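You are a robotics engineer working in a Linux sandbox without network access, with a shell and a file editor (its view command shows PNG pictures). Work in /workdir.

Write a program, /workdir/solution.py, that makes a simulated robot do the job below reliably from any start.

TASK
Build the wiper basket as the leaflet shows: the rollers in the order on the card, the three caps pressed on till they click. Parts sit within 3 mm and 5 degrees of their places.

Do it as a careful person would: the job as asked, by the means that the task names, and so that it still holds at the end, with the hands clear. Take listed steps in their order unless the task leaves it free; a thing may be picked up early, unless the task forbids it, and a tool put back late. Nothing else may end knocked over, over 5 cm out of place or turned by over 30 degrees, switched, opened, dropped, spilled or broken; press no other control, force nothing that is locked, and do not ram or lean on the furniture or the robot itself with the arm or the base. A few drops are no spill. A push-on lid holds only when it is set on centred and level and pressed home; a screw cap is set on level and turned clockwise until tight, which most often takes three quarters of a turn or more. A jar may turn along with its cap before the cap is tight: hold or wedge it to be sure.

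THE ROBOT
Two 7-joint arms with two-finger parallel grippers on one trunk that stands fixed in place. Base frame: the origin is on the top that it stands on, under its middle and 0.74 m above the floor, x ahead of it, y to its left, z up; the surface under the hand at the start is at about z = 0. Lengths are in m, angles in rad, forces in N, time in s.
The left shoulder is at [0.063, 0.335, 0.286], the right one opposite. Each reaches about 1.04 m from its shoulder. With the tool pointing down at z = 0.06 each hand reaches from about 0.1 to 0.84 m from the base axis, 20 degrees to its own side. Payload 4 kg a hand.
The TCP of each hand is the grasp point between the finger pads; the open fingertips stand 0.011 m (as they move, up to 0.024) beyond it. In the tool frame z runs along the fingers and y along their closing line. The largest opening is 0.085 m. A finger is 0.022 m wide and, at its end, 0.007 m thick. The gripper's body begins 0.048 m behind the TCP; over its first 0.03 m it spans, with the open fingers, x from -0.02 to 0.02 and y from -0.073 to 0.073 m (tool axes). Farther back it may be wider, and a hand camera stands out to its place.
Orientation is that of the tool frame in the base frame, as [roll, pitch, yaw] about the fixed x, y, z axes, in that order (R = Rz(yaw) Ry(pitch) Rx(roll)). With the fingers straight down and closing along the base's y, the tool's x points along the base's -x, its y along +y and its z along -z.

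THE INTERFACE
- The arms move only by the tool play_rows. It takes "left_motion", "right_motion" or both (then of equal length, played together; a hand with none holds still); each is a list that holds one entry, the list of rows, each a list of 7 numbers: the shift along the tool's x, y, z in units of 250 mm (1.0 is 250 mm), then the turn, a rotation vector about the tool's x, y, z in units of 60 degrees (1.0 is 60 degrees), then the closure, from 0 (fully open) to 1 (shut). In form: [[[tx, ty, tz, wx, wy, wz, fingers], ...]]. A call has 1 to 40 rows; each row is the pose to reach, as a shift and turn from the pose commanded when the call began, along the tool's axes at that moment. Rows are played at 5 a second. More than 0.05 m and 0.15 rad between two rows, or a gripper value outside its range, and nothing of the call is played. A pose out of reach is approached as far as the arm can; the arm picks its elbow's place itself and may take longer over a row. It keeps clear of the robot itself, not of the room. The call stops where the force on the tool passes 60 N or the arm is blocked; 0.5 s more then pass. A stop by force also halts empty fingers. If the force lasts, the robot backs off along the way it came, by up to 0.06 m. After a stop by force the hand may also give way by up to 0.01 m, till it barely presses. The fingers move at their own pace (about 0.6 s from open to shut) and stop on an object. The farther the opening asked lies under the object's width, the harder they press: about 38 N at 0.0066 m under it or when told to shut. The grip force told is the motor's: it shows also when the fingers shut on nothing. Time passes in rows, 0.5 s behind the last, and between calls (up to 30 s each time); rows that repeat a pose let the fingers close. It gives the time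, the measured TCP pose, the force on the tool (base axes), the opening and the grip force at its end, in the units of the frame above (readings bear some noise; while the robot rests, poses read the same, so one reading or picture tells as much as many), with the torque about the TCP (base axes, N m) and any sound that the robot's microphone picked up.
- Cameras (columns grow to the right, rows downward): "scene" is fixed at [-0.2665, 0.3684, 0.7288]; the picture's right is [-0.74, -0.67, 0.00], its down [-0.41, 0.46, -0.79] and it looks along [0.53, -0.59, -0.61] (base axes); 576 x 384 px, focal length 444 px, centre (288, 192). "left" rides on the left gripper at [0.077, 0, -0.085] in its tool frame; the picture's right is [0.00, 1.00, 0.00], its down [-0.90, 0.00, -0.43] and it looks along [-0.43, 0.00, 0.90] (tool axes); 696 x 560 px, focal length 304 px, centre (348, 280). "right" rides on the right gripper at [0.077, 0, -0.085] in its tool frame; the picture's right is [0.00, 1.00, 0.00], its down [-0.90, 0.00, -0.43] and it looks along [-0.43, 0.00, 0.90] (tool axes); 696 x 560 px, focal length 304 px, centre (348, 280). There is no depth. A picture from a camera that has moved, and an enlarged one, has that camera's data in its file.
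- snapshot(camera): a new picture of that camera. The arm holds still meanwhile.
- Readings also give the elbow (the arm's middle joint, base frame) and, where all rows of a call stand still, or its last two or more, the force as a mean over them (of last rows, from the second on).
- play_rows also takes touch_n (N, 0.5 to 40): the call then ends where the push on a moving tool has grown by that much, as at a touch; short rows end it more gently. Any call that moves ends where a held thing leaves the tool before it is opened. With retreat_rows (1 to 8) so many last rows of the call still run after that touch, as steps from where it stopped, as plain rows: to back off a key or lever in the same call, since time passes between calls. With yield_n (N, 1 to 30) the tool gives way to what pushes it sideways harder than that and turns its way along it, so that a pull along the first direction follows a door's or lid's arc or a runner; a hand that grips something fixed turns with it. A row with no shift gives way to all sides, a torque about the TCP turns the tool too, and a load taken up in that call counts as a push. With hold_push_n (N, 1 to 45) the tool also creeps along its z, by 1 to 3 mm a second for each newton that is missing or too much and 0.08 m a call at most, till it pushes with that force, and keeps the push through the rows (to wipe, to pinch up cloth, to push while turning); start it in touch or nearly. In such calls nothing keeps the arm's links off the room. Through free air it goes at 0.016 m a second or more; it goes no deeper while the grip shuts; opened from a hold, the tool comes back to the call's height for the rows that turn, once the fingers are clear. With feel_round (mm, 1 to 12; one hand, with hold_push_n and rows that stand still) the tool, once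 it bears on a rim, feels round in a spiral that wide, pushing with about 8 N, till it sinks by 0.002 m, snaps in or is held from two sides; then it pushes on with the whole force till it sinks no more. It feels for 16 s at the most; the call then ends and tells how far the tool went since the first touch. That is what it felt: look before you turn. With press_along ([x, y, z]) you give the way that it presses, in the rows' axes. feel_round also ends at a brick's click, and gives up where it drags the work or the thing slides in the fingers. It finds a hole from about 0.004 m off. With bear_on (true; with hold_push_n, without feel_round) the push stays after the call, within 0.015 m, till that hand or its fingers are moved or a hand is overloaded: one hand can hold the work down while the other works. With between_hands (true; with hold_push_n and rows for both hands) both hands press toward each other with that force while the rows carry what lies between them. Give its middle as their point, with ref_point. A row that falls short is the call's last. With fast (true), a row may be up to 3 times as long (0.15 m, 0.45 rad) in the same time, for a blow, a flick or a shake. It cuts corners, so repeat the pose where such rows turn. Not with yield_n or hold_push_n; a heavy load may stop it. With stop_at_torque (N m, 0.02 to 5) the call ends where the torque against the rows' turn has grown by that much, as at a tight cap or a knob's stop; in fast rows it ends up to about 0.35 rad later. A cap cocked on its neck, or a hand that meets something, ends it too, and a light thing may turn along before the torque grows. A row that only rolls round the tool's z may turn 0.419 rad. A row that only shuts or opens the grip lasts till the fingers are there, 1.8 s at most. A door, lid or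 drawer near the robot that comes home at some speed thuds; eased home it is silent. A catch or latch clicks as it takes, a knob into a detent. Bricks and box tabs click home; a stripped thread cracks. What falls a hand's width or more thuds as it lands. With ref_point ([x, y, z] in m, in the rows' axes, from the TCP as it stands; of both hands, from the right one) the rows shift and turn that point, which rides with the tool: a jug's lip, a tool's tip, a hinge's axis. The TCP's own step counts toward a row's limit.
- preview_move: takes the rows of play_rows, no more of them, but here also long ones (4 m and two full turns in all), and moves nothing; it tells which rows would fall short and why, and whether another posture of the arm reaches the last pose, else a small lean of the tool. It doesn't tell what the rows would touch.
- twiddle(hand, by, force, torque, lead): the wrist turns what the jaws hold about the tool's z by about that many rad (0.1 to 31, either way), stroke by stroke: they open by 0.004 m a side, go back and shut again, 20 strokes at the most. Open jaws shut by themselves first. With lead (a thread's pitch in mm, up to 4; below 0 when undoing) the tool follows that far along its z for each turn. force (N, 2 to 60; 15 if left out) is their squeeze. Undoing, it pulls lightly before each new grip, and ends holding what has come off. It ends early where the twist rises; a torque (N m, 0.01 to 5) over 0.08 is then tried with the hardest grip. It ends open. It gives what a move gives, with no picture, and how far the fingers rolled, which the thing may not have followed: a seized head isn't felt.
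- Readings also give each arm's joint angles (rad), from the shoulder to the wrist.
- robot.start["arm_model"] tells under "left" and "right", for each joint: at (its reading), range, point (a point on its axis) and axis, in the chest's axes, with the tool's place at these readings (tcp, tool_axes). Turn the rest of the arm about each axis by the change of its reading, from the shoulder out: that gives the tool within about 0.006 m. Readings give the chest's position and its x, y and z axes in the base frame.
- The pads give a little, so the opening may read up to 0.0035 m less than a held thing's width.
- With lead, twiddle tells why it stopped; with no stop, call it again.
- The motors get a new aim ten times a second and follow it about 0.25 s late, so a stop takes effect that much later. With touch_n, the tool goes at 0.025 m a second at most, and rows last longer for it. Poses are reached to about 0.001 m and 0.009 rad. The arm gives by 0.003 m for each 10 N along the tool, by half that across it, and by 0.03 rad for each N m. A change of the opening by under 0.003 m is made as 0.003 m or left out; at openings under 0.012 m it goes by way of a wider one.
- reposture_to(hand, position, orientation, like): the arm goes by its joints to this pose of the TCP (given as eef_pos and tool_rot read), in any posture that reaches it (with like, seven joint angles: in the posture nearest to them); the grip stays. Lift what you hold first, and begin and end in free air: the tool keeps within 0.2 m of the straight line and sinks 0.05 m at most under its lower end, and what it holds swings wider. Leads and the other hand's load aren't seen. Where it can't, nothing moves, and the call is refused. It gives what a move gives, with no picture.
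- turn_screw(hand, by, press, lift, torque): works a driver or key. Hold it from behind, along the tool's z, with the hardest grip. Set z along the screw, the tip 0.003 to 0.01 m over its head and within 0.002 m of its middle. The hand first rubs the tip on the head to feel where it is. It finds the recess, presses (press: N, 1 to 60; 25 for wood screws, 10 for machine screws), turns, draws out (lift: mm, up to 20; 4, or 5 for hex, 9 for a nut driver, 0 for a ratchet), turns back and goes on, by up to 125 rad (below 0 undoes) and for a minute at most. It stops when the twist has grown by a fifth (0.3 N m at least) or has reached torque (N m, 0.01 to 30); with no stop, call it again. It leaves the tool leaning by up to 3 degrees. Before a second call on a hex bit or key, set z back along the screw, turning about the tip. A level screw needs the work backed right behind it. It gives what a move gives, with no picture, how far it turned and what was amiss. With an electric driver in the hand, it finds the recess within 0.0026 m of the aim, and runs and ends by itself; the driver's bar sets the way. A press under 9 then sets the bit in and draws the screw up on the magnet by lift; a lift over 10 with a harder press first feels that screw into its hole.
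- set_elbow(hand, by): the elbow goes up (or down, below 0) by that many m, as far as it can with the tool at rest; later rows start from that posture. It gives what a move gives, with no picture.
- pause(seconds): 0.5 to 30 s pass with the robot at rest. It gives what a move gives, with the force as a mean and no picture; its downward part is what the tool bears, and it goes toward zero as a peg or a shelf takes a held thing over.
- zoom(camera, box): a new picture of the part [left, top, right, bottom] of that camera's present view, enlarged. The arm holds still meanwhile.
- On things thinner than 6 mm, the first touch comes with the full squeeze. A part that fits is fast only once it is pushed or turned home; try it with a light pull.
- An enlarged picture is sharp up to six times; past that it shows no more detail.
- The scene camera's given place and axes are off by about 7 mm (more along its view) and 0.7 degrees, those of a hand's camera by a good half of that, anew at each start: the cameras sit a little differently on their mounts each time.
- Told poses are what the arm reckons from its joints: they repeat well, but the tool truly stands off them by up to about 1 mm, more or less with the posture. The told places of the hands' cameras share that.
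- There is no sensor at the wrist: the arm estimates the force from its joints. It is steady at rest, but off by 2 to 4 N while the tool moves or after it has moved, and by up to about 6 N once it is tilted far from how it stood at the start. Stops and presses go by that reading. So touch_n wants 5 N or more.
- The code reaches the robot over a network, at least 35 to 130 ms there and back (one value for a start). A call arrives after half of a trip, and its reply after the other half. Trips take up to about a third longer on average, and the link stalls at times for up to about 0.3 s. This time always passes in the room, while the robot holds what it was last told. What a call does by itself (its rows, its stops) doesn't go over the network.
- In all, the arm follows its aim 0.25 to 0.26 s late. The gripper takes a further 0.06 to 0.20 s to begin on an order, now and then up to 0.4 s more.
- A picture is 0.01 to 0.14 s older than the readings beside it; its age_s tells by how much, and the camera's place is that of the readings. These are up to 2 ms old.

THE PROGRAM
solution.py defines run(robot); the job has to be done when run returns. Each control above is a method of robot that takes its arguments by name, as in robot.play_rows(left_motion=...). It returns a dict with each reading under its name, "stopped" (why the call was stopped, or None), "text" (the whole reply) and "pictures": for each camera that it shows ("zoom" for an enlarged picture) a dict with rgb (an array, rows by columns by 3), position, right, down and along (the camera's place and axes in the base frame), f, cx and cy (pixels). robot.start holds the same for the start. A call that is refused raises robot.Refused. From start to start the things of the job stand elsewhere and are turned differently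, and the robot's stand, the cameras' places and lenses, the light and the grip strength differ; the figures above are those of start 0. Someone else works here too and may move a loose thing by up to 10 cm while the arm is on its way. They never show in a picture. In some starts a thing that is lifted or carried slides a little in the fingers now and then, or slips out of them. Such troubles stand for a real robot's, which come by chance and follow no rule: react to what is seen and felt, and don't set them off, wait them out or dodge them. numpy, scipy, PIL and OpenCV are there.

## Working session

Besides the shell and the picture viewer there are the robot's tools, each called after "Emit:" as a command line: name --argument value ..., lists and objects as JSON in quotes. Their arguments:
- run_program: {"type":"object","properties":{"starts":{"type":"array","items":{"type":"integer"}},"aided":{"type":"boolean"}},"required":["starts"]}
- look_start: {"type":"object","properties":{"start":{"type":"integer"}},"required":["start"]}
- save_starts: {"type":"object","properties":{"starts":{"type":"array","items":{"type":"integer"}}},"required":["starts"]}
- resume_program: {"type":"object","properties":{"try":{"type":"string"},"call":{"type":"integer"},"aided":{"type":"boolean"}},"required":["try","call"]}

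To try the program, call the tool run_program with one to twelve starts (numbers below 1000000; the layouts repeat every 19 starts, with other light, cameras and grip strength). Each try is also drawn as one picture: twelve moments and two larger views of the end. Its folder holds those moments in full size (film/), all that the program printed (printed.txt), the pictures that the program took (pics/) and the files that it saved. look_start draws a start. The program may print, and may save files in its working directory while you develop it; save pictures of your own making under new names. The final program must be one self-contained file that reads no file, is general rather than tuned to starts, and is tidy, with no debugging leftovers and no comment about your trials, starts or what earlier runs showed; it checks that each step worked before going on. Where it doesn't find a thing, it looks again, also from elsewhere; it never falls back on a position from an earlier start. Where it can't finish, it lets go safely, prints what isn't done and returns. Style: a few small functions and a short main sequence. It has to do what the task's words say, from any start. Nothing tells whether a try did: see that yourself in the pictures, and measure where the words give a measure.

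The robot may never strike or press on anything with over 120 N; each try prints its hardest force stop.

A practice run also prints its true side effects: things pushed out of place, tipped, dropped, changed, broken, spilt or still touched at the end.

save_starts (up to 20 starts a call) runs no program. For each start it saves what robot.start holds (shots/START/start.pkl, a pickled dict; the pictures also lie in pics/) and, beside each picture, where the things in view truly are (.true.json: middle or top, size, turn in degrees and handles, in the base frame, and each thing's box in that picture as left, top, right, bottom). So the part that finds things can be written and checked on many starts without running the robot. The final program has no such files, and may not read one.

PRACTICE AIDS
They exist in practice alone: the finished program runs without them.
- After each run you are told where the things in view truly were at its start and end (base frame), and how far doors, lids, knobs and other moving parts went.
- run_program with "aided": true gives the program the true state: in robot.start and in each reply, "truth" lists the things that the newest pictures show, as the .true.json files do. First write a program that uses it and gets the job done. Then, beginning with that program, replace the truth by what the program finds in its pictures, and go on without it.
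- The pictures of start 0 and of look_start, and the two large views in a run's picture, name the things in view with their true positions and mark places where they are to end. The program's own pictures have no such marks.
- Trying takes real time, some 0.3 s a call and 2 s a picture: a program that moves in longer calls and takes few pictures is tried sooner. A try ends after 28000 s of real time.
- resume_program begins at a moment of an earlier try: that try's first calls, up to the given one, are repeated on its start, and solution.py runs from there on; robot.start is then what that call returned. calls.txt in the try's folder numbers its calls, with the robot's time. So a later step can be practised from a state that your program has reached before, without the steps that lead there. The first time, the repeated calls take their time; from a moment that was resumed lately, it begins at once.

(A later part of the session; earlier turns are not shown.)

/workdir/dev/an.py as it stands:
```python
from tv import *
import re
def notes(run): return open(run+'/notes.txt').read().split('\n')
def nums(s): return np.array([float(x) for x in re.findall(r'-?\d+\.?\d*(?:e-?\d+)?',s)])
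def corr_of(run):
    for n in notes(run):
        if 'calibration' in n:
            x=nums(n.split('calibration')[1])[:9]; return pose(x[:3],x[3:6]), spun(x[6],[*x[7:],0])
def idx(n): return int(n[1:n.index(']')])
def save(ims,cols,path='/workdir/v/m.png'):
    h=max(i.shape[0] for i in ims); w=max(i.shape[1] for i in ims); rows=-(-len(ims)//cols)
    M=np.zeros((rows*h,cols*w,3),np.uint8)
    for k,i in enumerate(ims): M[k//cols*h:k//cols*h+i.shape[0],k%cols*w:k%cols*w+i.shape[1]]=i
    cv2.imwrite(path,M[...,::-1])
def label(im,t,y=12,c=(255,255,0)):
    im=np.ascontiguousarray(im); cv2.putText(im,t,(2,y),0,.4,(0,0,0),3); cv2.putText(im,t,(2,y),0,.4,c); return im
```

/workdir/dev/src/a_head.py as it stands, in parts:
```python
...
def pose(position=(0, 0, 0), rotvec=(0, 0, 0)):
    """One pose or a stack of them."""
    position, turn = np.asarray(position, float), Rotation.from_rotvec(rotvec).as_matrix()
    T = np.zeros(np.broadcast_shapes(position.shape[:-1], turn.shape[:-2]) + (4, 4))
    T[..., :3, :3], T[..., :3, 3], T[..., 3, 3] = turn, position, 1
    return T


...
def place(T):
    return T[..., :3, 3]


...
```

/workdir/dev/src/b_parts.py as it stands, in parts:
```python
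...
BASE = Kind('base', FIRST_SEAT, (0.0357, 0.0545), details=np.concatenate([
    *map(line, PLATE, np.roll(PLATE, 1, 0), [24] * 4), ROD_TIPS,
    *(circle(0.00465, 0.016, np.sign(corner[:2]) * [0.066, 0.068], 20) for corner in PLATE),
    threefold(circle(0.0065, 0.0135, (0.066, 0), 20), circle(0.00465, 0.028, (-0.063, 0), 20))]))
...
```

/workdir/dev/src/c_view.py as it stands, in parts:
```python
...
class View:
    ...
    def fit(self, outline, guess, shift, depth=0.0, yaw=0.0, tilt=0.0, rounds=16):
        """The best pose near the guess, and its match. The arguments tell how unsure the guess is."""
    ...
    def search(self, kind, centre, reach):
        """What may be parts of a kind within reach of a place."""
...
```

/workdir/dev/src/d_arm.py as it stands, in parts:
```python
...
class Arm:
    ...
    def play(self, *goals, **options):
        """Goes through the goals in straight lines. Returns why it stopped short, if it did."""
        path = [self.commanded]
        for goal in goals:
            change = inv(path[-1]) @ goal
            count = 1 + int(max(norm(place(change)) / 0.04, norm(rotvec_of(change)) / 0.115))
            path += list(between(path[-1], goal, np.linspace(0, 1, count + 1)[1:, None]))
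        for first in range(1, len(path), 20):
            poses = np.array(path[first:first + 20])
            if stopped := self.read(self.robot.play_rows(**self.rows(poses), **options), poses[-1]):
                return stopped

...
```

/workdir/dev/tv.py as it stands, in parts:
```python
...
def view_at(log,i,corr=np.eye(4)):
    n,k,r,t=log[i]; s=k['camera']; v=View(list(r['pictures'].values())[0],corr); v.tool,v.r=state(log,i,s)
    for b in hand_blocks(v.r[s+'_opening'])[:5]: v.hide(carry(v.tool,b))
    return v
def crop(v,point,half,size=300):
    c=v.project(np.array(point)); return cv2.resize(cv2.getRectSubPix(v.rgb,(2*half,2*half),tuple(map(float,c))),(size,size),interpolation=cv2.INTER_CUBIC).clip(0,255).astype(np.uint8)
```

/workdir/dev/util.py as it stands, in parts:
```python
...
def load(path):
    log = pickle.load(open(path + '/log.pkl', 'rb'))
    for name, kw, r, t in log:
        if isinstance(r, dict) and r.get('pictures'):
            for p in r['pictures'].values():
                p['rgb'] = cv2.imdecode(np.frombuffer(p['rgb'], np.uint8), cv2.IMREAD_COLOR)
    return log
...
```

Emit:
run_program --starts '[50,51,52,53,54,55,56,61,63,65,67,68]'

```text
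start 50: the program ran to its end; ended at 625 s after 403 calls; force stops 0; side effects: none; picture: runs/009_start50/film.png
truly, at the start (base frame, m): short black roller middle [0.219, -0.258, 0.014], turned -97.0 degrees; long white roller middle [0.241, 0.227, 0.024], turned -127.0 degrees; long white roller middle [0.204, 0.184, 0.024], turned -127.0 degrees; short black roller middle [0.208, -0.314, 0.014], turned -97.0 degrees; long white roller middle [0.172, 0.135, 0.024], turned -127.0 degrees; short black roller middle [0.204, -0.372, 0.014], turned -97.0 degrees; long white roller middle [0.283, 0.194, 0.024], turned -127.0 degrees; short black roller middle [0.272, -0.266, 0.014], turned -97.0 degrees; short black roller middle [0.268, -0.325, 0.014], turned -97.0 degrees; long white roller middle [0.251, 0.145, 0.024], turned -127.0 degrees; long white roller middle [0.215, 0.102, 0.024], turned -127.0 degrees; short black roller middle [0.258, -0.38, 0.014], turned -97.0 degrees; middle ring middle [0.446, 0.159, 0.015], turned -86.0 degrees; drive spider middle [0.413, -0.249, 0.014], turned -72.0 degrees; blue retaining cap middle [0.455, -0.362, 0.009], turned -1.0 degrees; blue retaining cap middle [0.367, -0.398, 0.009], turned 26.0 degrees
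truly, at the end (base frame, m): long white roller middle [0.337, -0.109, 0.126], turned -155.0 degrees; long white roller middle [0.405, -0.07, 0.106], turned -126.0 degrees; short black roller middle [0.337, -0.108, 0.096], turned -135.0 degrees; short black roller middle [0.405, -0.07, 0.136], turned -68.0 degrees; long white roller middle [0.337, -0.03, 0.06], turned 45.0 degrees; short black roller middle [0.337, -0.03, 0.03], turned 9.0 degrees; short black roller middle [0.337, -0.109, 0.07], turned 173.0 degrees; long white roller middle [0.337, -0.109, 0.04], turned -143.0 degrees; middle ring middle [0.36, -0.07, 0.083], turned -90.0 degrees; drive spider middle [0.371, -0.07, 0.16], turned -90.0 degrees; blue retaining cap middle [0.405, -0.07, 0.162], turned 30.0 degrees; blue retaining cap middle [0.337, -0.109, 0.162], turned 40.0 degrees; blue retaining cap middle [0.337, -0.031, 0.162], turned 9.0 degrees; steel drip cup middle [0.25, -0.585, 0.031], turned -90.0 degrees; purple drop counter middle [0.31, -0.585, 0.028], turned -90.0 degrees; square post middle [0.37, -0.585, 0.062], turned -90.0 degrees
troubles 2 real 2017 in calls 1965 pics 81

start 51: the program ran to its end; ended at 519 s after 295 calls; force stops 0; side effects: none; picture: runs/009_start51/film.png
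truly, at the start (base frame, m): short black roller middle [0.265, -0.261, 0.014], turned -102.0 degrees; long white roller middle [0.131, 0.113, 0.024], turned -56.0 degrees; long white roller middle [0.159, 0.064, 0.024], turned -56.0 degrees; short black roller middle [0.25, -0.315, 0.014], turned -102.0 degrees; long white roller middle [0.195, 0.018, 0.024], turned -56.0 degrees; short black roller middle [0.241, -0.373, 0.014], turned -102.0 degrees; long white roller middle [0.176, 0.142, 0.024], turned -56.0 degrees; short black roller middle [0.318, -0.274, 0.014], turned -102.0 degrees; short black roller middle [0.309, -0.332, 0.014], turned -102.0 degrees; long white roller middle [0.212, 0.096, 0.024], turned -56.0 degrees; long white roller middle [0.241, 0.048, 0.024], turned -56.0 degrees; short black roller middle [0.294, -0.386, 0.014], turned -102.0 degrees; middle ring middle [0.447, 0.131, 0.015], turned -76.0 degrees; drive spider middle [0.435, -0.229, 0.014], turned -81.0 degrees; blue retaining cap middle [0.466, -0.346, 0.009], turned 18.0 degrees; blue retaining cap middle [0.456, -0.422, 0.009], turned -129.0 degrees
truly, at the end (base frame, m): short black roller middle [0.337, -0.03, 0.03], turned -99.0 degrees; long white roller middle [0.131, 0.113, 0.024], turned -56.0 degrees; long white roller middle [0.338, -0.031, 0.106], turned 140.0 degrees; long white roller middle [0.337, -0.109, 0.04], turned -55.0 degrees; short black roller middle [0.338, -0.031, 0.136], turned -117.0 degrees; long white roller middle [0.405, -0.07, 0.106], turned -101.0 degrees; short black roller middle [0.463, -0.371, 0.011], turned 48.0 degrees; long white roller middle [0.337, -0.031, 0.06], turned 49.0 degrees; short black roller middle [0.337,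 -0.109, 0.096], turned -100.0 degrees; middle ring middle [0.36, -0.07, 0.083], turned -90.0 degrees; drive spider middle [0.435, -0.229, 0.014], turned -81.0 degrees; blue retaining cap middle [0.466, -0.346, 0.009], turned 17.0 degrees; blue retaining cap middle [0.456, -0.422, 0.009], turned -129.0 degrees; blue retaining cap middle [0.492, -0.507, 0.009], turned 155.0 degrees; square post middle [0.37, -0.585, 0.062], turned -90.0 degrees; green collection tube middle [0.45, -0.632, 0.039], turned -90.0 degrees
EXC Trouble('no black roller is to be seen')
troubles 2 real 1458 in calls 1401 pics 69

start 52: the program ran to its end; ended at 622 s after 394 calls; force stops 0; side effects: none; picture: runs/009_start52/film.png
truly, at the start (base frame, m): short black roller middle [0.204, 0.071, 0.014], turned -90.0 degrees; long white roller middle [0.266, 0.523, 0.024], turned -96.0 degrees; long white roller middle [0.256, 0.468, 0.024], turned -96.0 degrees; short black roller middle [0.2, 0.015, 0.014], turned -90.0 degrees; long white roller middle [0.253, 0.409, 0.024], turned -96.0 degrees; short black roller middle [0.204, -0.044, 0.014], turned -90.0 degrees; long white roller middle [0.32, 0.516, 0.024], turned -96.0 degrees; short black roller middle [0.258, 0.07, 0.014], turned -90.0 degrees; short black roller middle [0.262, 0.011, 0.014], turned -90.0 degrees; long white roller middle [0.317, 0.457, 0.024], turned -96.0 degrees; long white roller middle [0.307, 0.402, 0.024], turned -96.0 degrees; short black roller middle [0.258, -0.045, 0.014], turned -90.0 degrees; middle ring middle [0.449, 0.471, 0.015], turned -79.0 degrees; drive spider middle [0.405, -0.007, 0.014], turned -115.0 degrees; blue retaining cap middle [0.307, -0.126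, 0.009], turned 53.0 degrees; blue retaining cap middle [0.378, -0.146, 0.009], turned 12.0 degrees
truly, at the end (base frame, m): long white roller middle [0.337, 0.191, 0.126], turned -141.0 degrees; long white roller middle [0.337, 0.269, 0.106], turned -111.0 degrees; short black roller middle [0.338, 0.191, 0.096], turned -136.0 degrees; long white roller middle [0.337, 0.191, 0.04], turned -142.0 degrees; short black roller middle [0.406, 0.23, 0.136], turned -15.0 degrees; long white roller middle [0.405, 0.229, 0.106], turned -97.0 degrees; short black roller middle [0.338, 0.269, 0.03], turned -76.0 degrees; short black roller middle [0.338, 0.191, 0.07], turned -179.0 degrees; long white roller middle [0.337, 0.269, 0.06], turned -22.0 degrees; long white roller middle [0.405, 0.229, 0.04], turned -126.0 degrees; short black roller middle [0.338, 0.269, 0.136], turned -14.0 degrees; middle ring middle [0.36, 0.23, 0.083], turned 150.0 degrees; drive spider middle [0.372, 0.23, 0.16], turned -90.0 degrees; blue retaining cap middle [0.337, 0.269, 0.162], turned 99.0 degrees; blue retaining cap middle [0.405, 0.23, 0.162], turned 12.0 degrees; blue retaining cap middle [0.337, 0.191, 0.162], turned -77.0 degrees
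troubles 0 real 1877 in calls 1828 pics 78

start 53: the program ran to its end; ended at 48 s after 19 calls; force stops 0; side effects: none; picture: runs/009_start53/film.png
truly, at the start (base frame, m): short black roller middle [0.192, 0.065, 0.014], turned -74.0 degrees; long white roller middle [0.231, 0.479, 0.024], turned -79.0 degrees; long white roller middle [0.238, 0.423, 0.024], turned -79.0 degrees; short black roller middle [0.204, 0.01, 0.014], turned -74.0 degrees; long white roller middle [0.252, 0.366, 0.024], turned -79.0 degrees; short black roller middle [0.225, -0.045, 0.014], turned -74.0 degrees; long white roller middle [0.284, 0.488, 0.024], turned -79.0 degrees; short black roller middle [0.244, 0.08, 0.014], turned -74.0 degrees; short black roller middle [0.264, 0.024, 0.014], turned -74.0 degrees; long white roller middle [0.299, 0.431, 0.024], turned -79.0 degrees; long white roller middle [0.306, 0.375, 0.024], turned -79.0 degrees; short black roller middle [0.277, -0.03, 0.014], turned -74.0 degrees; middle ring middle [0.441, 0.474, 0.015], turned -91.0 degrees; drive spider middle [0.445, 0.081, 0.014], turned 78.0 degrees; blue retaining cap middle [0.207, 0.234, 0.009], turned 6.0 degrees; blue retaining cap middle [0.232, -0.169, 0.009], turned 136.0 degrees
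truly, at the end (base frame, m): short black roller middle [0.192, 0.065, 0.014], turned -74.0 degrees; long white roller middle [0.231, 0.479, 0.024], turned -79.0 degrees; long white roller middle [0.238, 0.423, 0.024], turned -79.0 degrees; short black roller middle [0.204, 0.01, 0.014], turned -74.0 degrees; long white roller middle [0.252, 0.366, 0.024], turned -79.0 degrees; short black roller middle [0.225, -0.045, 0.014], turned -74.0 degrees; long white roller middle [0.284, 0.488, 0.024], turned -79.0 degrees; short black roller middle [0.244, 0.08, 0.014], turned -74.0 degrees; short black roller middle [0.264, 0.024, 0.014], turned -74.0 degrees; long white roller middle [0.299, 0.431, 0.024], turned -79.0 degrees; long white roller middle [0.306, 0.375, 0.024], turned -79.0 degrees; middle ring middle [0.441, 0.474, 0.015], turned -91.0 degrees; drive spider middle [0.445, 0.081, 0.014], turned 78.0 degrees; blue retaining cap middle [0.207, 0.234, 0.009], turned 6.0 degrees; blue retaining cap middle [0.232, -0.169, 0.009], turned 136.0 degrees; blue retaining cap middle [0.178, -0.132, 0.009], turned 118.0 degrees
EXC Trouble('the base could not be measured')
troubles 0 real 121 in calls 113 pics 6

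start 54: the program ran to its end; ended at 650 s after 412 calls; force stops 0; side effects: none; picture: runs/009_start54/film.png
truly, at the start (base frame, m): short black roller middle [0.177, 0.195, 0.014], turned -90.0 degrees; long white roller middle [0.265, 0.606, 0.024], turned -107.0 degrees; long white roller middle [0.245, 0.553, 0.024], turned -107.0 degrees; short black roller middle [0.173, 0.139, 0.014], turned -90.0 degrees; long white roller middle [0.231, 0.496, 0.024], turned -107.0 degrees; short black roller middle [0.176, 0.08, 0.014], turned -90.0 degrees; long white roller middle [0.316, 0.589, 0.024], turned -107.0 degrees; short black roller middle [0.231, 0.193, 0.014], turned -90.0 degrees; short black roller middle [0.234, 0.135, 0.014], turned -90.0 degrees; long white roller middle [0.303, 0.532, 0.024], turned -107.0 degrees; long white roller middle [0.283, 0.479, 0.024], turned -107.0 degrees; short black roller middle [0.23, 0.079, 0.014], turned -90.0 degrees; middle ring middle [0.448, 0.544, 0.015], turned -102.0 degrees; drive spider middle [0.445, 0.184, 0.014], turned -71.0 degrees; blue retaining cap middle [0.382, 0.02, 0.009], turned 119.0 degrees; blue retaining cap middle [0.305, 0.043, 0.009], turned -123.0 degrees
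truly, at the end (base frame, m): long white roller middle [0.405, 0.33, 0.106], turned -137.0 degrees; long white roller middle [0.337, 0.37, 0.106], turned -107.0 degrees; short black roller middle [0.338, 0.291, 0.096], turned -91.0 degrees; long white roller middle [0.338, 0.291, 0.04], turned 87.0 degrees; short black roller middle [0.406, 0.33, 0.136], turned -75.0 degrees; long white roller middle [0.338, 0.291, 0.126], turned -170.0 degrees; short black roller middle [0.337, 0.369, 0.03], turned -64.0 degrees; long white roller middle [0.338, 0.369, 0.06], turned -48.0 degrees; long white roller middle [0.405, 0.33, 0.04], turned -135.0 degrees; short black roller middle [0.338, 0.369, 0.136], turned -60.0 degrees; middle ring middle [0.36, 0.331, 0.083], turned 150.0 degrees; drive spider middle [0.372, 0.33, 0.16], turned -90.0 degrees; blue retaining cap middle [0.405, 0.33, 0.162], turned 153.0 degrees; blue retaining cap middle [0.337, 0.369, 0.162], turned -93.0 degrees; blue retaining cap middle [0.337, 0.291, 0.162], turned 150.0 degrees
troubles 1 real 1976 in calls 1928 pics 82

start 55: the program ran to its end; ended at 617 s after 399 calls; force stops 0; side effects: none; picture: runs/009_start55/film.png
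truly, at the start (base frame, m): short black roller middle [0.281, 0.263, 0.014], turned -90.0 degrees; long white roller middle [0.276, 0.747, 0.024], turned -90.0 degrees; long white roller middle [0.272, 0.691, 0.024], turned -90.0 degrees; short black roller middle [0.277, 0.207, 0.014], turned -90.0 degrees; long white roller middle [0.276, 0.632, 0.024], turned -90.0 degrees; short black roller middle [0.281, 0.148, 0.014], turned -90.0 degrees; long white roller middle [0.33, 0.746, 0.024], turned -90.0 degrees; short black roller middle [0.335, 0.262, 0.014], turned -90.0 degrees; short black roller middle [0.339, 0.203, 0.014], turned -90.0 degrees; long white roller middle [0.334, 0.688, 0.024], turned -90.0 degrees; long white roller middle [0.331, 0.632, 0.024], turned -90.0 degrees; short black roller middle [0.335, 0.147, 0.014], turned -90.0 degrees; middle ring middle [0.452, 0.664, 0.015], turned -99.0 degrees; drive spider middle [0.455, 0.254, 0.014], turned -91.0 degrees; blue retaining cap middle [0.439, 0.161, 0.009], turned 121.0 degrees; blue retaining cap middle [0.138, 0.158, 0.009], turned -68.0 degrees
truly, at the end (base frame, m): long white roller middle [0.338, 0.391, 0.126], turned -135.0 degrees; long white roller middle [0.338, 0.469, 0.106], turned -149.0 degrees; long white roller middle [0.338, 0.391, 0.04], turned -89.0 degrees; short black roller middle [0.405, 0.43, 0.136], turned -60.0 degrees; long white roller middle [0.405, 0.43, 0.106], turned -167.0 degrees; short black roller middle [0.337, 0.469, 0.03], turned -51.0 degrees; long white roller middle [0.337, 0.469, 0.06], turned 31.0 degrees; long white roller middle [0.406, 0.43, 0.04], turned -104.0 degrees; short black roller middle [0.337, 0.47, 0.136], turned -75.0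 degrees; middle ring middle [0.36, 0.43, 0.083], turned 150.0 degrees; drive spider middle [0.372, 0.43, 0.16], turned -90.0 degrees; blue retaining cap middle [0.405, 0.43, 0.162], turned 151.0 degrees; blue retaining cap middle [0.337, 0.391, 0.162], turned -71.0 degrees; blue retaining cap middle [0.337, 0.469, 0.162], turned -67.0 degrees; roller tray middle [0.303, 0.69, 0.006], turned -90.0 degrees
troubles 2 real 1866 in calls 1819 pics 80

start 56: the program ran to its end; ended at 658 s after 409 calls; force stops 0; side effects: none; picture: runs/009_start56/film.png
truly, at the start (base frame, m): short black roller middle [0.167, -0.279, 0.014], turned -87.0 degrees; long white roller middle [0.206, 0.115, 0.024], turned -129.0 degrees; long white roller middle [0.168, 0.074, 0.024], turned -129.0 degrees; long white roller middle [0.134, 0.026, 0.024], turned -129.0 degrees; long white roller middle [0.247, 0.08, 0.024], turned -129.0 degrees; short black roller middle [0.222, -0.278, 0.014], turned -87.0 degrees; short black roller middle [0.228, -0.336, 0.014], turned -87.0 degrees; long white roller middle [0.213, 0.033, 0.024], turned -129.0 degrees; long white roller middle [0.175, -0.009, 0.024], turned -129.0 degrees; short black roller middle [0.228, -0.392, 0.014], turned -87.0 degrees; middle ring middle [0.382, 0.116, 0.015], turned -96.0 degrees; drive spider middle [0.393, -0.347, 0.014], turned -72.0 degrees; blue retaining cap middle [0.258, -0.52, 0.009], turned -130.0 degrees; blue retaining cap middle [0.393, -0.544, 0.009], turned -170.0 degrees; blue retaining cap middle [0.313, -0.441, 0.009], turned -145.0 degrees; leaflet middle [0.571, -0.01, 0.133], turned -90.0 degrees
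truly, at the end (base frame, m): long white roller middle [0.287, -0.159, 0.126], turned -174.0 degrees; long white roller middle [0.355, -0.121, 0.106], turned 156.0 degrees; short black roller middle [0.287, -0.159, 0.096], turned -85.0 degrees; long white roller middle [0.287, -0.081, 0.106], turned -69.0 degrees; short black roller middle [0.356, -0.12, 0.136], turned -133.0 degrees; long white roller middle [0.287, -0.081, 0.06], turned -23.0 degrees; short black roller middle [0.287, -0.081, 0.03], turned -43.0 degrees; long white roller middle [0.287, -0.159, 0.04], turned -145.0 degrees; short black roller middle [0.287, -0.081, 0.136], turned -56.0 degrees; middle ring middle [0.311, -0.12, 0.083], turned 150.0 degrees; drive spider middle [0.304, -0.11, 0.16], turned 30.0 degrees; blue retaining cap middle [0.355, -0.12, 0.162], turned -40.0 degrees; blue retaining cap middle [0.287, -0.159, 0.162], turned -125.0 degrees; blue retaining cap middle [0.287, -0.081, 0.162], turned -129.0 degrees; steel drip cup middle [0.2, -0.635, 0.031], turned -90.0 degrees; purple drop counter middle [0.26, -0.635, 0.028], turned -90.0 degrees
troubles 2 real 2067 in calls 2011 pics 81

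start 61: the program ran to its end; ended at 622 s after 404 calls; force stops 0; side effects: none; picture: runs/009_start61/film.png
truly, at the start (base frame, m): short black roller middle [0.229, -0.292, 0.014], turned -91.0 degrees; long white roller middle [0.179, 0.149, 0.024], turned -85.0 degrees; long white roller middle [0.179, 0.093, 0.024], turned -85.0 degrees; short black roller middle [0.224, -0.348, 0.014], turned -91.0 degrees; long white roller middle [0.188, 0.034, 0.024], turned -85.0 degrees; short black roller middle [0.227, -0.407, 0.014], turned -91.0 degrees; long white roller middle [0.233, 0.152, 0.024], turned -85.0 degrees; short black roller middle [0.283, -0.295, 0.014], turned -91.0 degrees; short black roller middle [0.286, -0.353, 0.014], turned -91.0 degrees; long white roller middle [0.241, 0.094, 0.024], turned -85.0 degrees; long white roller middle [0.243, 0.038, 0.024], turned -85.0 degrees; short black roller middle [0.281, -0.409, 0.014], turned -91.0 degrees; middle ring middle [0.383, 0.096, 0.015], turned -94.0 degrees; drive spider middle [0.395, -0.294, 0.014], turned -84.0 degrees; blue retaining cap middle [0.356, -0.523, 0.009], turned -32.0 degrees; blue retaining cap middle [0.521, -0.514, 0.009], turned -106.0 degrees
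truly, at the end (base frame, m): long white roller middle [0.288, -0.159, 0.126], turned -130.0 degrees; long white roller middle [0.288, -0.081, 0.106], turned 65.0 degrees; short black roller middle [0.288, -0.159, 0.096], turned -77.0 degrees; long white roller middle [0.287, -0.081, 0.06], turned 20.0 degrees; short black roller middle [0.288, -0.081, 0.136], turned -46.0 degrees; middle ring middle [0.31, -0.12, 0.083], turned 150.0 degrees; drive spider middle [0.321, -0.12, 0.16], turned -90.0 degrees; blue retaining cap middle [0.287, -0.081, 0.162], turned 82.0 degrees; blue retaining cap middle [0.355, -0.12, 0.162], turned -17.0 degrees; blue retaining cap middle [0.287, -0.159, 0.162], turned -1.0 degrees; steel drip cup middle [0.2, -0.635, 0.031], turned -90.0 degrees; purple drop counter middle [0.26, -0.635, 0.028], turned -90.0 degrees; square post middle [0.32, -0.635, 0.062], turned -90.0 degrees; parts holder middle [0.26, -0.635, 0.013], turned -180.0 degrees; silver turntable middle [0.265, -0.765, 0.018], turned -90.0 degrees
troubles 2 real 1986 in calls 1928 pics 81

start 63: the program ran to its end; ended at 566 s after 365 calls; force stops 0; side effects: none; picture: runs/009_start63/film.png
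truly, at the start (base frame, m): short black roller middle [0.117, 0.151, 0.014], turned -50.0 degrees; long white roller middle [0.235, 0.5, 0.024], turned -93.0 degrees; long white roller middle [0.229, 0.444, 0.024], turned -93.0 degrees; short black roller middle [0.149, 0.105, 0.014], turned -50.0 degrees; long white roller middle [0.23, 0.385, 0.024], turned -93.0 degrees; short black roller middle [0.19, 0.063, 0.014], turned -50.0 degrees; long white roller middle [0.289, 0.496, 0.024], turned -93.0 degrees; short black roller middle [0.159, 0.185, 0.014], turned -50.0 degrees; short black roller middle [0.199, 0.142, 0.014], turned -50.0 degrees; long white roller middle [0.29, 0.437, 0.024], turned -93.0 degrees; long white roller middle [0.284, 0.382, 0.024], turned -93.0 degrees; short black roller middle [0.233, 0.097, 0.014], turned -50.0 degrees; middle ring middle [0.417, 0.43, 0.015], turned -104.0 degrees; drive spider middle [0.369, -0.006, 0.014], turned -77.0 degrees; blue retaining cap middle [0.455, 0.244, 0.009], turned -109.0 degrees; blue retaining cap middle [0.275, -0.191, 0.009], turned -143.0 degrees
truly, at the end (base frame, m): short black roller middle [0.406, 0.23, 0.136], turned -95.0 degrees; long white roller middle [0.338, 0.191, 0.126], turned 148.0 degrees; long white roller middle [0.337, 0.268, 0.106], turned -93.0 degrees; short black roller middle [0.338, 0.269, 0.136], turned -79.0 degrees; long white roller middle [0.338, 0.19, 0.04], turned -150.0 degrees; short black roller middle [0.338, 0.191, 0.096], turned -97.0 degrees; long white roller middle [0.405, 0.23, 0.106], turned -93.0 degrees; short black roller middle [0.337, 0.269, 0.03], turned 79.0 degrees; long white roller middle [0.338, 0.269, 0.06], turned -48.0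 degrees; long white roller middle [0.406, 0.23, 0.04], turned -138.0 degrees; short black roller middle [0.406, 0.23, 0.07], turned 24.0 degrees; middle ring middle [0.36, 0.23, 0.083], turned 150.0 degrees; drive spider middle [0.372, 0.23, 0.16], turned -90.0 degrees; blue retaining cap middle [0.455, 0.244, 0.009], turned -109.0 degrees; blue retaining cap middle [0.275, -0.191, 0.009], turned -143.0 degrees; blue retaining cap middle [0.273, -0.104, 0.009], turned 80.0 degrees
EXC Trouble('the cap could not be put in place')
troubles 6 real 1746 in calls 1701 pics 78

start 65: the program ran to its end; ended at 607 s after 396 calls; force stops 0; side effects: none; picture: runs/009_start65/film.png
truly, at the start (base frame, m): short black roller middle [0.236, 0.28, 0.014], turned -92.0 degrees; long white roller middle [0.143, 0.75, 0.024], turned -69.0 degrees; long white roller middle [0.159, 0.696, 0.024], turned -69.0 degrees; short black roller middle [0.23, 0.224, 0.014], turned -92.0 degrees; long white roller middle [0.184, 0.643, 0.024], turned -69.0 degrees; short black roller middle [0.232, 0.165, 0.014], turned -92.0 degrees; long white roller middle [0.194, 0.768, 0.024], turned -69.0 degrees; short black roller middle [0.29, 0.277, 0.014], turned -92.0 degrees; short black roller middle [0.291, 0.218, 0.014], turned -92.0 degrees; long white roller middle [0.218, 0.715, 0.024], turned -69.0 degrees; long white roller middle [0.236, 0.662, 0.024], turned -69.0 degrees; short black roller middle [0.287, 0.162, 0.014], turned -92.0 degrees; middle ring middle [0.393, 0.701, 0.015], turned -96.0 degrees; drive spider middle [0.409, 0.313, 0.014], turned -87.0 degrees; blue retaining cap middle [0.385, 0.078, 0.009], turned -139.0 degrees; blue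 retaining cap middle [0.407, 0.552, 0.009], turned 9.0 degrees
truly, at the end (base frame, m): short black roller middle [0.355, 0.48, 0.07], turned -46.0 degrees; long white roller middle [0.288, 0.441, 0.126], turned -128.0 degrees; long white roller middle [0.287, 0.519, 0.106], turned -68.0 degrees; short black roller middle [0.288, 0.442, 0.096], turned -45.0 degrees; long white roller middle [0.288, 0.442, 0.04], turned -84.0 degrees; short black roller middle [0.356, 0.48, 0.136], turned -77.0 degrees; long white roller middle [0.354, 0.48, 0.106], turned -175.0 degrees; short black roller middle [0.288, 0.519, 0.03], turned -66.0 degrees; long white roller middle [0.288, 0.519, 0.06], turned 18.0 degrees; long white roller middle [0.356, 0.48, 0.04], turned -97.0 degrees; short black roller middle [0.287, 0.519, 0.136], turned -16.0 degrees; middle ring middle [0.31, 0.48, 0.083], turned 150.0 degrees; drive spider middle [0.322, 0.48, 0.16], turned -90.0 degrees; blue retaining cap middle [0.287, 0.441, 0.162], turned -97.0 degrees; blue retaining cap middle [0.355, 0.48, 0.162], turned -85.0 degrees; blue retaining cap middle [0.287, 0.519, 0.162], turned 10.0 degrees
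troubles 2 real 1854 in calls 1804 pics 81

start 67: the program ran to its end; ended at 58 s after 26 calls; force stops 0; side effects: none; picture: runs/009_start67/film.png
truly, at the start (base frame, m): short black roller middle [0.219, 0.268, 0.014], turned -92.0 degrees; long white roller middle [0.133, 0.756, 0.024], turned -66.0 degrees; long white roller middle [0.152, 0.703, 0.024], turned -66.0 degrees; short black roller middle [0.213, 0.212, 0.014], turned -92.0 degrees; long white roller middle [0.179, 0.651, 0.024], turned -66.0 degrees; short black roller middle [0.215, 0.153, 0.014], turned -92.0 degrees; long white roller middle [0.183, 0.777, 0.024], turned -66.0 degrees; short black roller middle [0.273, 0.265, 0.014], turned -92.0 degrees; short black roller middle [0.275, 0.206, 0.014], turned -92.0 degrees; long white roller middle [0.21, 0.725, 0.024], turned -66.0 degrees; long white roller middle [0.229, 0.673, 0.024], turned -66.0 degrees; short black roller middle [0.27, 0.15, 0.014], turned -92.0 degrees; middle ring middle [0.389, 0.646, 0.015], turned -99.0 degrees; drive spider middle [0.127, 0.45, 0.014], turned 83.0 degrees; blue retaining cap middle [0.454, 0.094, 0.009], turned 81.0 degrees; blue retaining cap middle [0.347, 0.334, 0.009], turned 24.0 degrees
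truly, at the end (base frame, m): short black roller middle [0.219, 0.268, 0.014], turned -92.0 degrees; long white roller middle [0.133, 0.756, 0.024], turned -66.0 degrees; long white roller middle [0.152, 0.703, 0.024], turned -66.0 degrees; short black roller middle [0.213, 0.212, 0.014], turned -92.0 degrees; long white roller middle [0.179, 0.651, 0.024], turned -66.0 degrees; short black roller middle [0.215, 0.153, 0.014], turned -92.0 degrees; long white roller middle [0.183, 0.777, 0.024], turned -66.0 degrees; short black roller middle [0.273, 0.265, 0.014], turned -92.0 degrees; short black roller middle [0.275, 0.206, 0.014], turned -92.0 degrees; long white roller middle [0.21, 0.725, 0.024], turned -66.0 degrees; long white roller middle [0.229, 0.673, 0.024], turned -66.0 degrees; short black roller middle [0.27, 0.15, 0.014], turned -92.0 degrees; middle ring middle [0.389, 0.646, 0.015], turned -99.0 degrees; drive spider middle [0.127, 0.45, 0.014], turned 83.0 degrees; blue retaining cap middle [0.454, 0.094, 0.009], turned 81.0 degrees; blue retaining cap middle [0.347, 0.334, 0.009], turned 24.0 degrees
EXC Trouble('the base could not be measured')
troubles 0 real 155 in calls 143 pics 7

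start 68: the program ran to its end; ended at 647 s after 396 calls; force stops 0; side effects: none; picture: runs/009_start68/film.png
truly, at the start (base frame, m): short black roller middle [0.239, 0.308, 0.014], turned -92.0 degrees; long white roller middle [0.188, 0.739, 0.024], turned -76.0 degrees; long white roller middle [0.197, 0.683, 0.024], turned -76.0 degrees; short black roller middle [0.232, 0.252, 0.014], turned -92.0 degrees; long white roller middle [0.215, 0.627, 0.024], turned -76.0 degrees; short black roller middle [0.234, 0.193, 0.014], turned -92.0 degrees; long white roller middle [0.24, 0.75, 0.024], turned -76.0 degrees; short black roller middle [0.293, 0.304, 0.014], turned -92.0 degrees; short black roller middle [0.294, 0.245, 0.014], turned -92.0 degrees; long white roller middle [0.258, 0.694, 0.024], turned -76.0 degrees; long white roller middle [0.268, 0.639, 0.024], turned -76.0 degrees; short black roller middle [0.288, 0.19, 0.014], turned -92.0 degrees; middle ring middle [0.402, 0.66, 0.015], turned -95.0 degrees; drive spider middle [0.407, 0.284, 0.014], turned -81.0 degrees; blue retaining cap middle [0.069, 0.409, 0.009], turned -34.0 degrees; blue retaining cap middle [0.064, 0.25, 0.009], turned -85.0 degrees
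truly, at the end (base frame, m): short black roller middle [0.355, 0.48, 0.07], turned -64.0 degrees; long white roller middle [0.287, 0.441, 0.126], turned -137.0 degrees; long white roller middle [0.287, 0.52, 0.106], turned -76.0 degrees; short black roller middle [0.287, 0.441, 0.096], turned -46.0 degrees; long white roller middle [0.288, 0.441, 0.04], turned -91.0 degrees; short black roller middle [0.355, 0.48, 0.136], turned -61.0 degrees; long white roller middle [0.355, 0.48, 0.106], turned 179.0 degrees; short black roller middle [0.287, 0.519, 0.03], turned -41.0 degrees; short black roller middle [0.287, 0.44, 0.07], turned -153.0 degrees; long white roller middle [0.287, 0.52, 0.06], turned 14.0 degrees; short black roller middle [0.288, 0.518, 0.136], turned -49.0 degrees; middle ring middle [0.31, 0.48, 0.083], turned 150.0 degrees; drive spider middle [0.321, 0.48, 0.16], turned -90.0 degrees; blue retaining cap middle [0.355, 0.48, 0.162], turned -153.0 degrees; blue retaining cap middle [0.287, 0.441, 0.162], turned 80.0 degrees; blue retaining cap middle [0.287, 0.519, 0.162], turned 83.0 degrees
troubles 0 real 1972 in calls 1923 pics 78
```

```bash
cd /workdir/runs; grep -H -E "TROUBLE|EVENT|refused|felt" 009_start*/notes.txt | sed 's/009_start//; s/\/notes.txt//; s/play_rows//' | cut -c1-125; grep -h press 009_start*/notes.txt | grep -v "^ " | cut -d' ' -f3- | sed 's/\[[^]]*\]//2' | tr -s ' ' | tr '\n' '|'; echo; for s in 53 67; do grep -v -E "drift|^ |Trace" 009_start$s/notes.txt | cut -c1-120; done
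```

```text
50:[223]   EVENT  383.1  stopped in row 1 (right hand): it sank and bears again, or is held from two sides; the commanded pos
50:[223] felt [-0.2 -1.8  0. ]
50:[237] TROUBLE the fingers missed the black roller
50:[241] TROUBLE the black roller is not where it was
50:[333]   EVENT  530.1  stopped in row 1 (right hand): it sank and bears again, or is held from two sides; the commanded pos
50:[333] felt [-0.  -2.1  3.2]
50:[343]   EVENT  541.6 snap None
50:[362]   EVENT  569.5  stopped in row 1 (right hand): it sank and bears again, or is held from two sides; the commanded pos
50:[362] felt [-0.7 -1.7  2.9]
50:[372]   EVENT  580.1 snap None
50:[391]   EVENT  605.9  stopped in row 1 (right hand): it sank and bears again, or is held from two sides; the commanded pos
50:[391] felt [ 0.  -2.1  3.2]
50:[392]   EVENT  607.1 snap stopped in row 1 (right hand): the force on the tool changed by as much as was asked; the comman
51:[41]   EVENT  90.6 thud stopped in row 12 (right hand): the held thing left the tool; the commanded pose is now the measur
51:[41] TROUBLE stopped in row 12 (right hand): the held thing left the tool; the commanded pose is now the measured
51:[295] TROUBLE no black roller is to be seen
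52:[324]   EVENT  533.1  stopped in row 1 (left hand): it sank and bears again, or is held from two sides; the commanded pose
52:[324] felt [0.3 0.2 2.9]
52:[325]   EVENT  534.2 snap stopped in row 1 (left hand): the force on the tool changed by as much as was asked; the command
52:[352]   EVENT  567.3  stopped in row 1 (left hand): it sank and bears again, or is held from two sides; the commanded pose
52:[352] felt [0.7 0.2 2.5]
52:[362]   EVENT  577.7 snap None
52:[380]   EVENT  601.4  stopped in row 1 (left hand): it sank and bears again, or is held from two sides; the commanded pose
52:[380] felt [ 0.6 -0.5  2.9]
52:[390]   EVENT  613.3 snap None
54:[203]   EVENT  358.3 thud stopped in row 6 (left hand): the held thing left the tool; the commanded pose is now the measur
54:[203] TROUBLE stopped in row 6 (left hand): the held thing left the tool; the commanded pose is now the measured o
54:[351]   EVENT  552.5 snap None
54:[369]   EVENT  587.8  stopped in row 1 (left hand): it sank and bears again, or is held from two sides; the commanded pose
54:[369] felt [-0.2 -1.1  3.4]
54:[370]   EVENT  588.9 snap stopped in row 1 (left hand): the force on the tool changed by as much as was asked; the command
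54:[408]   EVENT  642.6 snap None
55:[191] TROUBLE the fingers missed the white roller
55:[195] TROUBLE the white roller is not where it was
55:[330]   EVENT  515.2  stopped in row 1 (left hand): it sank and bears again, or is held from two sides; the commanded pose
55:[330] felt [-0.6 -0.4  2.9]
55:[331]   EVENT  516.3 snap stopped in row 1 (left hand): the force on the tool changed by as much as was asked; the command
55:[357]   EVENT  550.6  stopped in row 1 (left hand): it sank and bears again, or is held from two sides; the commanded pose
55:[357] felt [-0.9  0.1  2.3]
55:[358]   EVENT  551.8 snap stopped in row 1 (left hand): the force on the tool changed by as much as was asked; the command
55:[386]   EVENT  600.1  stopped in row 1 (left hand): it sank and bears again, or is held from two sides; the commanded pose
55:[386] felt [-0.4  0.2  1.8]
55:[387]   EVENT  601.2 snap stopped in row 1 (left hand): the force on the tool changed by as much as was asked; the command
56:[260] TROUBLE the fingers missed the black roller
56:[265] TROUBLE the black roller is not where it was
56:[337]   EVENT  555.3 snap stopped in row 1 (right hand): it sank and bears again, or is held from two sides; the commanded
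56:[337] felt [ 0.9 -0.5  2.4]
56:[368]   EVENT  604.0  stopped in row 1 (right hand): it sank and bears again, or is held from two sides; the commanded pos
56:[368] felt [0.7 1.4 2.4]
56:[378]   EVENT  614.5 snap None
56:[397]   EVENT  639.9 snap stopped in row 1 (right hand): the force on the tool changed by as much as was asked; the comman
61:[200] TROUBLE the fingers missed the white roller
61:[204] TROUBLE the white roller is not where it was
61:[344]   EVENT  539.7 snap None
61:[363]   EVENT  564.7 snap stopped in row 1 (right hand): the force on the tool changed by as much as was asked; the comman
61:[390]   EVENT  601.7  stopped in row 1 (right hand): it sank and bears again, or is held from two sides; the commanded pos
61:[390] felt [-0.8 -0.2  3. ]
61:[391]   EVENT  602.9 snap stopped in row 1 (right hand): the force on the tool changed by as much as was asked; the comman
63:[318] TROUBLE the left arm fell short
63:[327] TROUBLE the left arm fell short
63:[336] TROUBLE the left arm fell short
63:[345] TROUBLE the left arm fell short
63:[354] TROUBLE the left arm fell short
63:[363] TROUBLE the left arm fell short
65:[136] TROUBLE the fingers missed the black roller
65:[140] TROUBLE the black roller is not where it was
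65:[331]   EVENT  525.4 snap stopped in row 1 (left hand): the force on the tool changed by as much as was asked; the command
65:[359]   EVENT  562.9 snap stopped in row 1 (left hand): the force on the tool changed by as much as was asked; the command
65:[386]   EVENT  595.2 snap stopped in row 1 (left hand): the force on the tool changed by as much as was asked; the command
68:[332]   EVENT  544.8 snap None
68:[352]   EVENT  580.6  stopped in row 1 (left hand): it sank and bears again, or is held from two sides; the commanded pose
68:[352] felt [-0.1 -0.1  1.9]
68:[353]   EVENT  581.8 snap stopped in row 1 (left hand): the force on the tool changed by as much as was asked; the command
68:[393]   EVENT  642.2 snap None
30 [ 0.7 -0.2 2.5] |45 [ 0.4 -0.1 1.6] snap|30 [0.1 0.6 2.7] |45 [-0.1 0.9 1.4] snap|30 [ 0.3 -0.2 1.4] snap|30 [-0.7 -0.3 0.6] snap|30 [ 0.8 -0.2 1.8] |45 [0.5 0. 0.7] snap|30 [0.3 0.3 1.7] |45 [0.3 0.3 0.6] snap|30 [0.5 0. 0.9] |45 [0.5 0. 0.1] snap|30 [0.1 1.1 0.2] snap|30 [0.1 0.5 1.3] |45 [-0.2 0.3 0.2] snap|30 [-0.3 -0.8 0.5] snap|30 [ 0.4 -0.1 0.4] snap|30 [0.1 0.1 0.4] snap|30 [-0.3 0.7 0.3] snap|30 [0.6 0.7 1.4] |45 [0.6 0.5 0.2] snap|30 [0.1 0.6 0.3] snap|30 [1.2 0.4 1.5] |45 [0.8 0.7 0.4] snap|30 [0.1 0. 0.5] snap|30 [-0.4 -0.4 0.4] snap|30 [-0.1 0.2 0.9] snap|30 [ 0.3 -0.2 0.8] snap|30 [0.2 0.2 0.7] snap|30 [0.8 0.3 1.3] |45 [0.8 0.2 0.1] snap|30 [-0.1 -0.4 0.1] snap|30 [-0.1 0.3 1.3] |45 [0.4 0.8 0.1] snap|
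[3] plan 2.5087 1 [-0.5713  0.2818 -0.0005  1.9362 -0.6235  1.3453  2.331 ]
[7] plan 0.798 0 [ 0.3524 -0.1081 -0.0045  2.0761 -0.1871  1.0184  0.8634]
[9] base [0.3646 0.2232 0.0091] [ 0.0009  0.0035 -0.0097] 0.6599
[9] plan 0.3268 0 [ 0.0824 -0.1273 -0.0058  2.0919 -0.0719  0.9587  0.2956]
[11] base [0.3664 0.2285 0.009 ] [ 0.0018  0.002  -0.0122] 0.6271
[11] plan 3.3907 2 [ 1.5251 -0.1986 -0.0287  2.4486  0.8232  1.0561 -2.0361]
[14] plan 0.5308 4 [ 0.4586 -0.0788 -0.0023  2.0504  0.2448  1.1863 -1.6894]
[17] base [0.3603 0.2369 0.0101] [ 0.0028  0.0018 -0.0109] 0.6395
[17] plan 0.3899 0 [ 1.1112  0.3237 -0.0002  1.8724  0.613   1.3713 -2.3296]
<run_path>.Trouble: the base could not be measured

[4] plan 1.0608 19 [ 0.7913 -0.0524 -0.0003  1.7987 -0.1197  1.1996  0.5499]
[10] plan 1.0015 3 [-1.1694  0.4732 -0.0001  1.6448 -0.4982  1.5395  2.4538]
[13] plan 0.2928 0 [-0.705  -0.0656 -0.0035  2.063  -0.2341  1.2138  1.9259]
[15] base [0.3103 0.4807 0.003 ] [ 0.0054  0.005  -0.0053] 0.5062
[15] plan 0.3221 0 [-0.8511  0.0475 -0.0005  1.9513 -0.2411  1.0716  1.3081]
[17] plan 1.8188 0 [-1.5217 -0.0523 -0.0266  2.3517 -0.7345  1.181   2.2528]
[20] plan 1.0137 0 [-0.7807 -0.1242 -0.0076  2.1133 -0.0934  0.94    0.3839]
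[23] plan 1.4469 4 [ 0.4198  0.2695 -0.0004  1.9677  0.6151  1.3406 -2.3584]
[26] base [0.3087 0.4792 0.0014] [ 0.0044  0.0085 -0.0056] 0.5304
<run_path>.Trouble: the base could not be measured
```

```bash
cd /workdir/dev; cat > a6.py <<'EOF'
from an import *
ims=[]
for s,b in ((53,(.36,.23,0)),(67,(.31,.48,0))):
    log=load(f'../runs/009_start{s}')
    for i,e in enumerate(log):
        if e[0]=='snapshot':
            v=view_at(log,i); f=list(v.search(BASE,np.array(b),.04)); T,m=v.fit(BASE.outline,pose(b),.004,.008,.02,.01,rounds=30)
            print(s,i,[(place(p.pose),round(p.match,2)) for p in f],'| direct',place(T),round(m,2))
            ims.append(label(crop(v,np.array(b)+[0,0,.04],130,230),f'{s}:{i}'))
save(ims,6)
EOF
python a6.py; grep -E "^\[(30[5-9]|31[0-9]|32[0-7])\]" ../runs/009_start63/notes.txt | cut -c1-150
```

```text
53 7 [] | direct [0.362 0.228 0.012] 0.61
53 9 [(array([0.365, 0.223, 0.009]), 0.65)] | direct [0.365 0.223 0.009] 0.66
53 11 [(array([0.366, 0.228, 0.009]), 0.62)] | direct [0.366 0.228 0.009] 0.63
53 14 [] | direct [0.362 0.232 0.012] 0.65
53 17 [(array([0.36 , 0.237, 0.01 ]), 0.63)] | direct [0.36  0.237 0.01 ] 0.64
53 19 [] | direct [0.358 0.233 0.012] 0.67
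67 9 [(array([0.314, 0.481, 0.002]), 0.57)] | direct [0.313 0.482 0.001] 0.57
67 13 [] | direct [0.309 0.483 0.001] 0.29
67 15 [(array([0.311, 0.481, 0.003]), 0.5)] | direct [0.31  0.481 0.003] 0.51
67 17 [(array([ 0.308,  0.481, -0.001]), 0.37)] | direct [0.308 0.482 0.001] 0.39
67 20 [(array([0.309, 0.482, 0.001]), 0.4)] | direct [0.309 0.482 0.001] 0.41
67 23 [] | direct [0.309 0.48  0.002] 0.31
67 26 [(array([0.309, 0.479, 0.001]), 0.5)] | direct [0.309 0.479 0.002] 0.53
[305] lowered [-0.4 -0.2  0.1] 0 True
[308] seated 0.5515 [-0.4  0.5  0. ]
[308] plan 24.23 13 [-0.0632  0.797  -0.2564  1.069  -0.1021  1.9335  2.6962]
[311] drift [-0.24  0.14 -0.64 -0.01  0.32  0.01 -0.32]
[314] confirm cap False [0.456  0.2428 0.    ] 0.0 0.7413
[316] confirm cap True [0.4568 0.2424 0.    ] 0.0 0.6563
[318] TROUBLE the left arm fell short
[320] plan 21.9904 13 [-0.061   0.7969 -0.2553  1.0691 -0.1037  1.9331  2.695 ]
[321] drift [-0.03  0.01 -0.06 -0.    0.02  0.   -0.03]
[323] confirm cap False [0.4561 0.2427 0.    ] 0.0 0.7396
[325] confirm cap True [0.4568 0.2427 0.    ] 0.0 0.6266
[327] TROUBLE the left arm fell short
```

View /workdir/v/m.png

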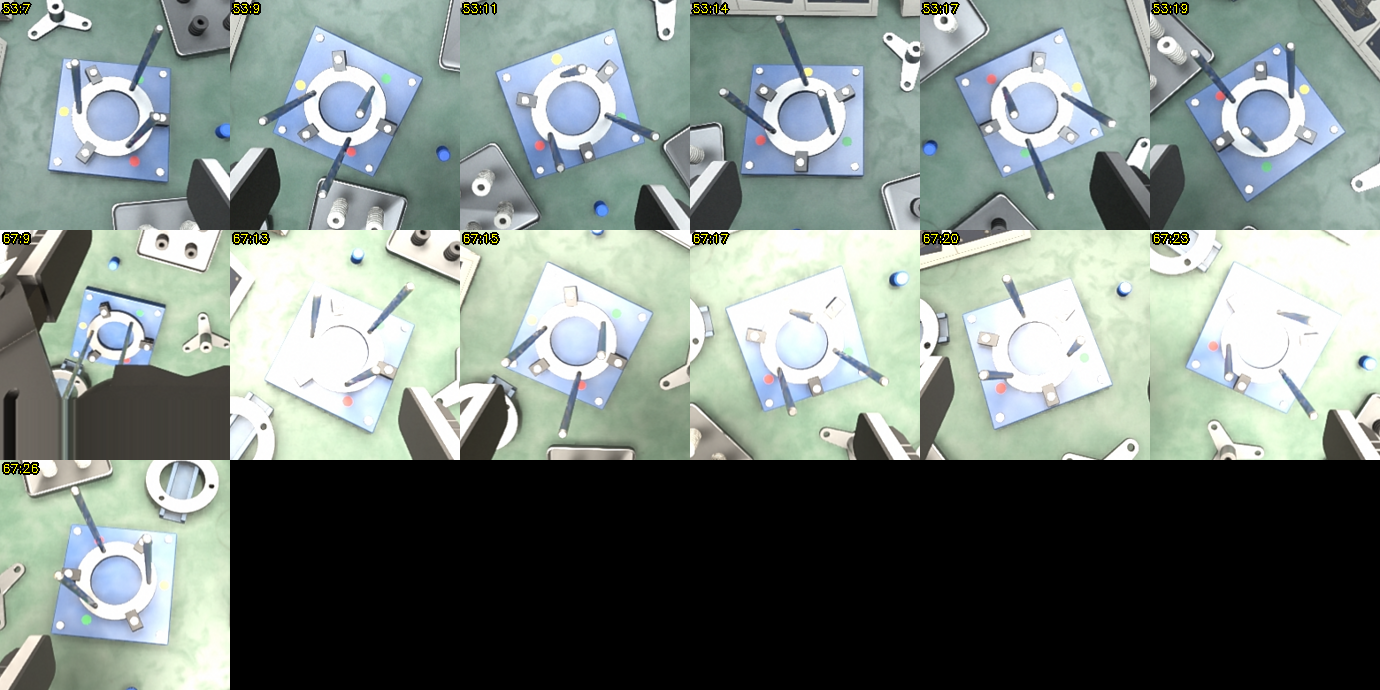

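```bash
cd /workdir/runs; grep -c zoom 00[1-7]*/calls.txt | grep -v ":0"; cd ../dev; cat > a7.py <<'EOF'
from an import *
ims=[]
log=load('../runs/009_start67')
for i in (13,20,23): ims.append(view_at(log,i).rgb.astype(np.uint8))
ims.append(log[0][2]['pictures']['scene']['rgb'])
save(ims,2)
for r in sorted(glob.glob('../runs/00[89]*')):
    log=load(r); P=[list(e[2]['pictures'].values())[0]['rgb'] for e in log if e[0]=='snapshot']
    m=np.array([p.mean() for p in P]); sat=np.array([(p.min(2)>250).mean() for p in P])
    print(r[-2:],np.percentile(m,[0,50,100]).round(),np.percentile(sat,[0,50,100]).round(2), end=' | ')
EOF
python a7.py
```

```text
002_start0/calls.txt:9
004_start0/calls.txt:9
005_start0/calls.txt:3
38 [113. 134. 166.] [0.   0.02 0.11] | 39 [114. 129. 158.] [0.   0.03 0.08] | 40 [ 86. 107. 129.] [0.   0.   0.02] | 41 [104. 127. 149.] [0.   0.01 0.11] | 42 [ 94. 123. 147.] [0.   0.03 0.07] | 43 [107. 129. 159.] [0.   0.01 0.05] | 44 [102. 130. 149.] [0.   0.02 0.06] | 45 [102. 131. 158.] [0.   0.01 0.08] | 46 [107. 136. 166.] [0.   0.03 0.07] | 47 [ 98. 122. 145.] [0.   0.   0.07] | 48 [109. 137. 157.] [0.   0.02 0.06] | 49 [108. 130. 151.] [0.   0.02 0.08] | 50 [100. 122. 153.] [0.   0.   0.06] | 51 [ 95. 123. 145.] [0.   0.   0.05] | 52 [107. 140. 163.] [0.   0.05 0.13] | 53 [131. 139. 145.] [0.02 0.03 0.05] | 54 [102. 127. 147.] [0.   0.02 0.07] | 55 [109. 129. 154.] [0.   0.03 0.08] | 56 [ 97. 132. 153.] [0.   0.01 0.06] | 61 [ 90. 119. 147.] [0.   0.   0.06] | 63 [ 91. 125. 146.] [0.   0.01 0.06] | 65 [ 92. 119. 153.] [0.   0.01 0.04] | 67 [181. 187. 206.] [0.15 0.19 0.28] | 68 [109. 132. 153.] [0.   0.02 0.09] | 
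```

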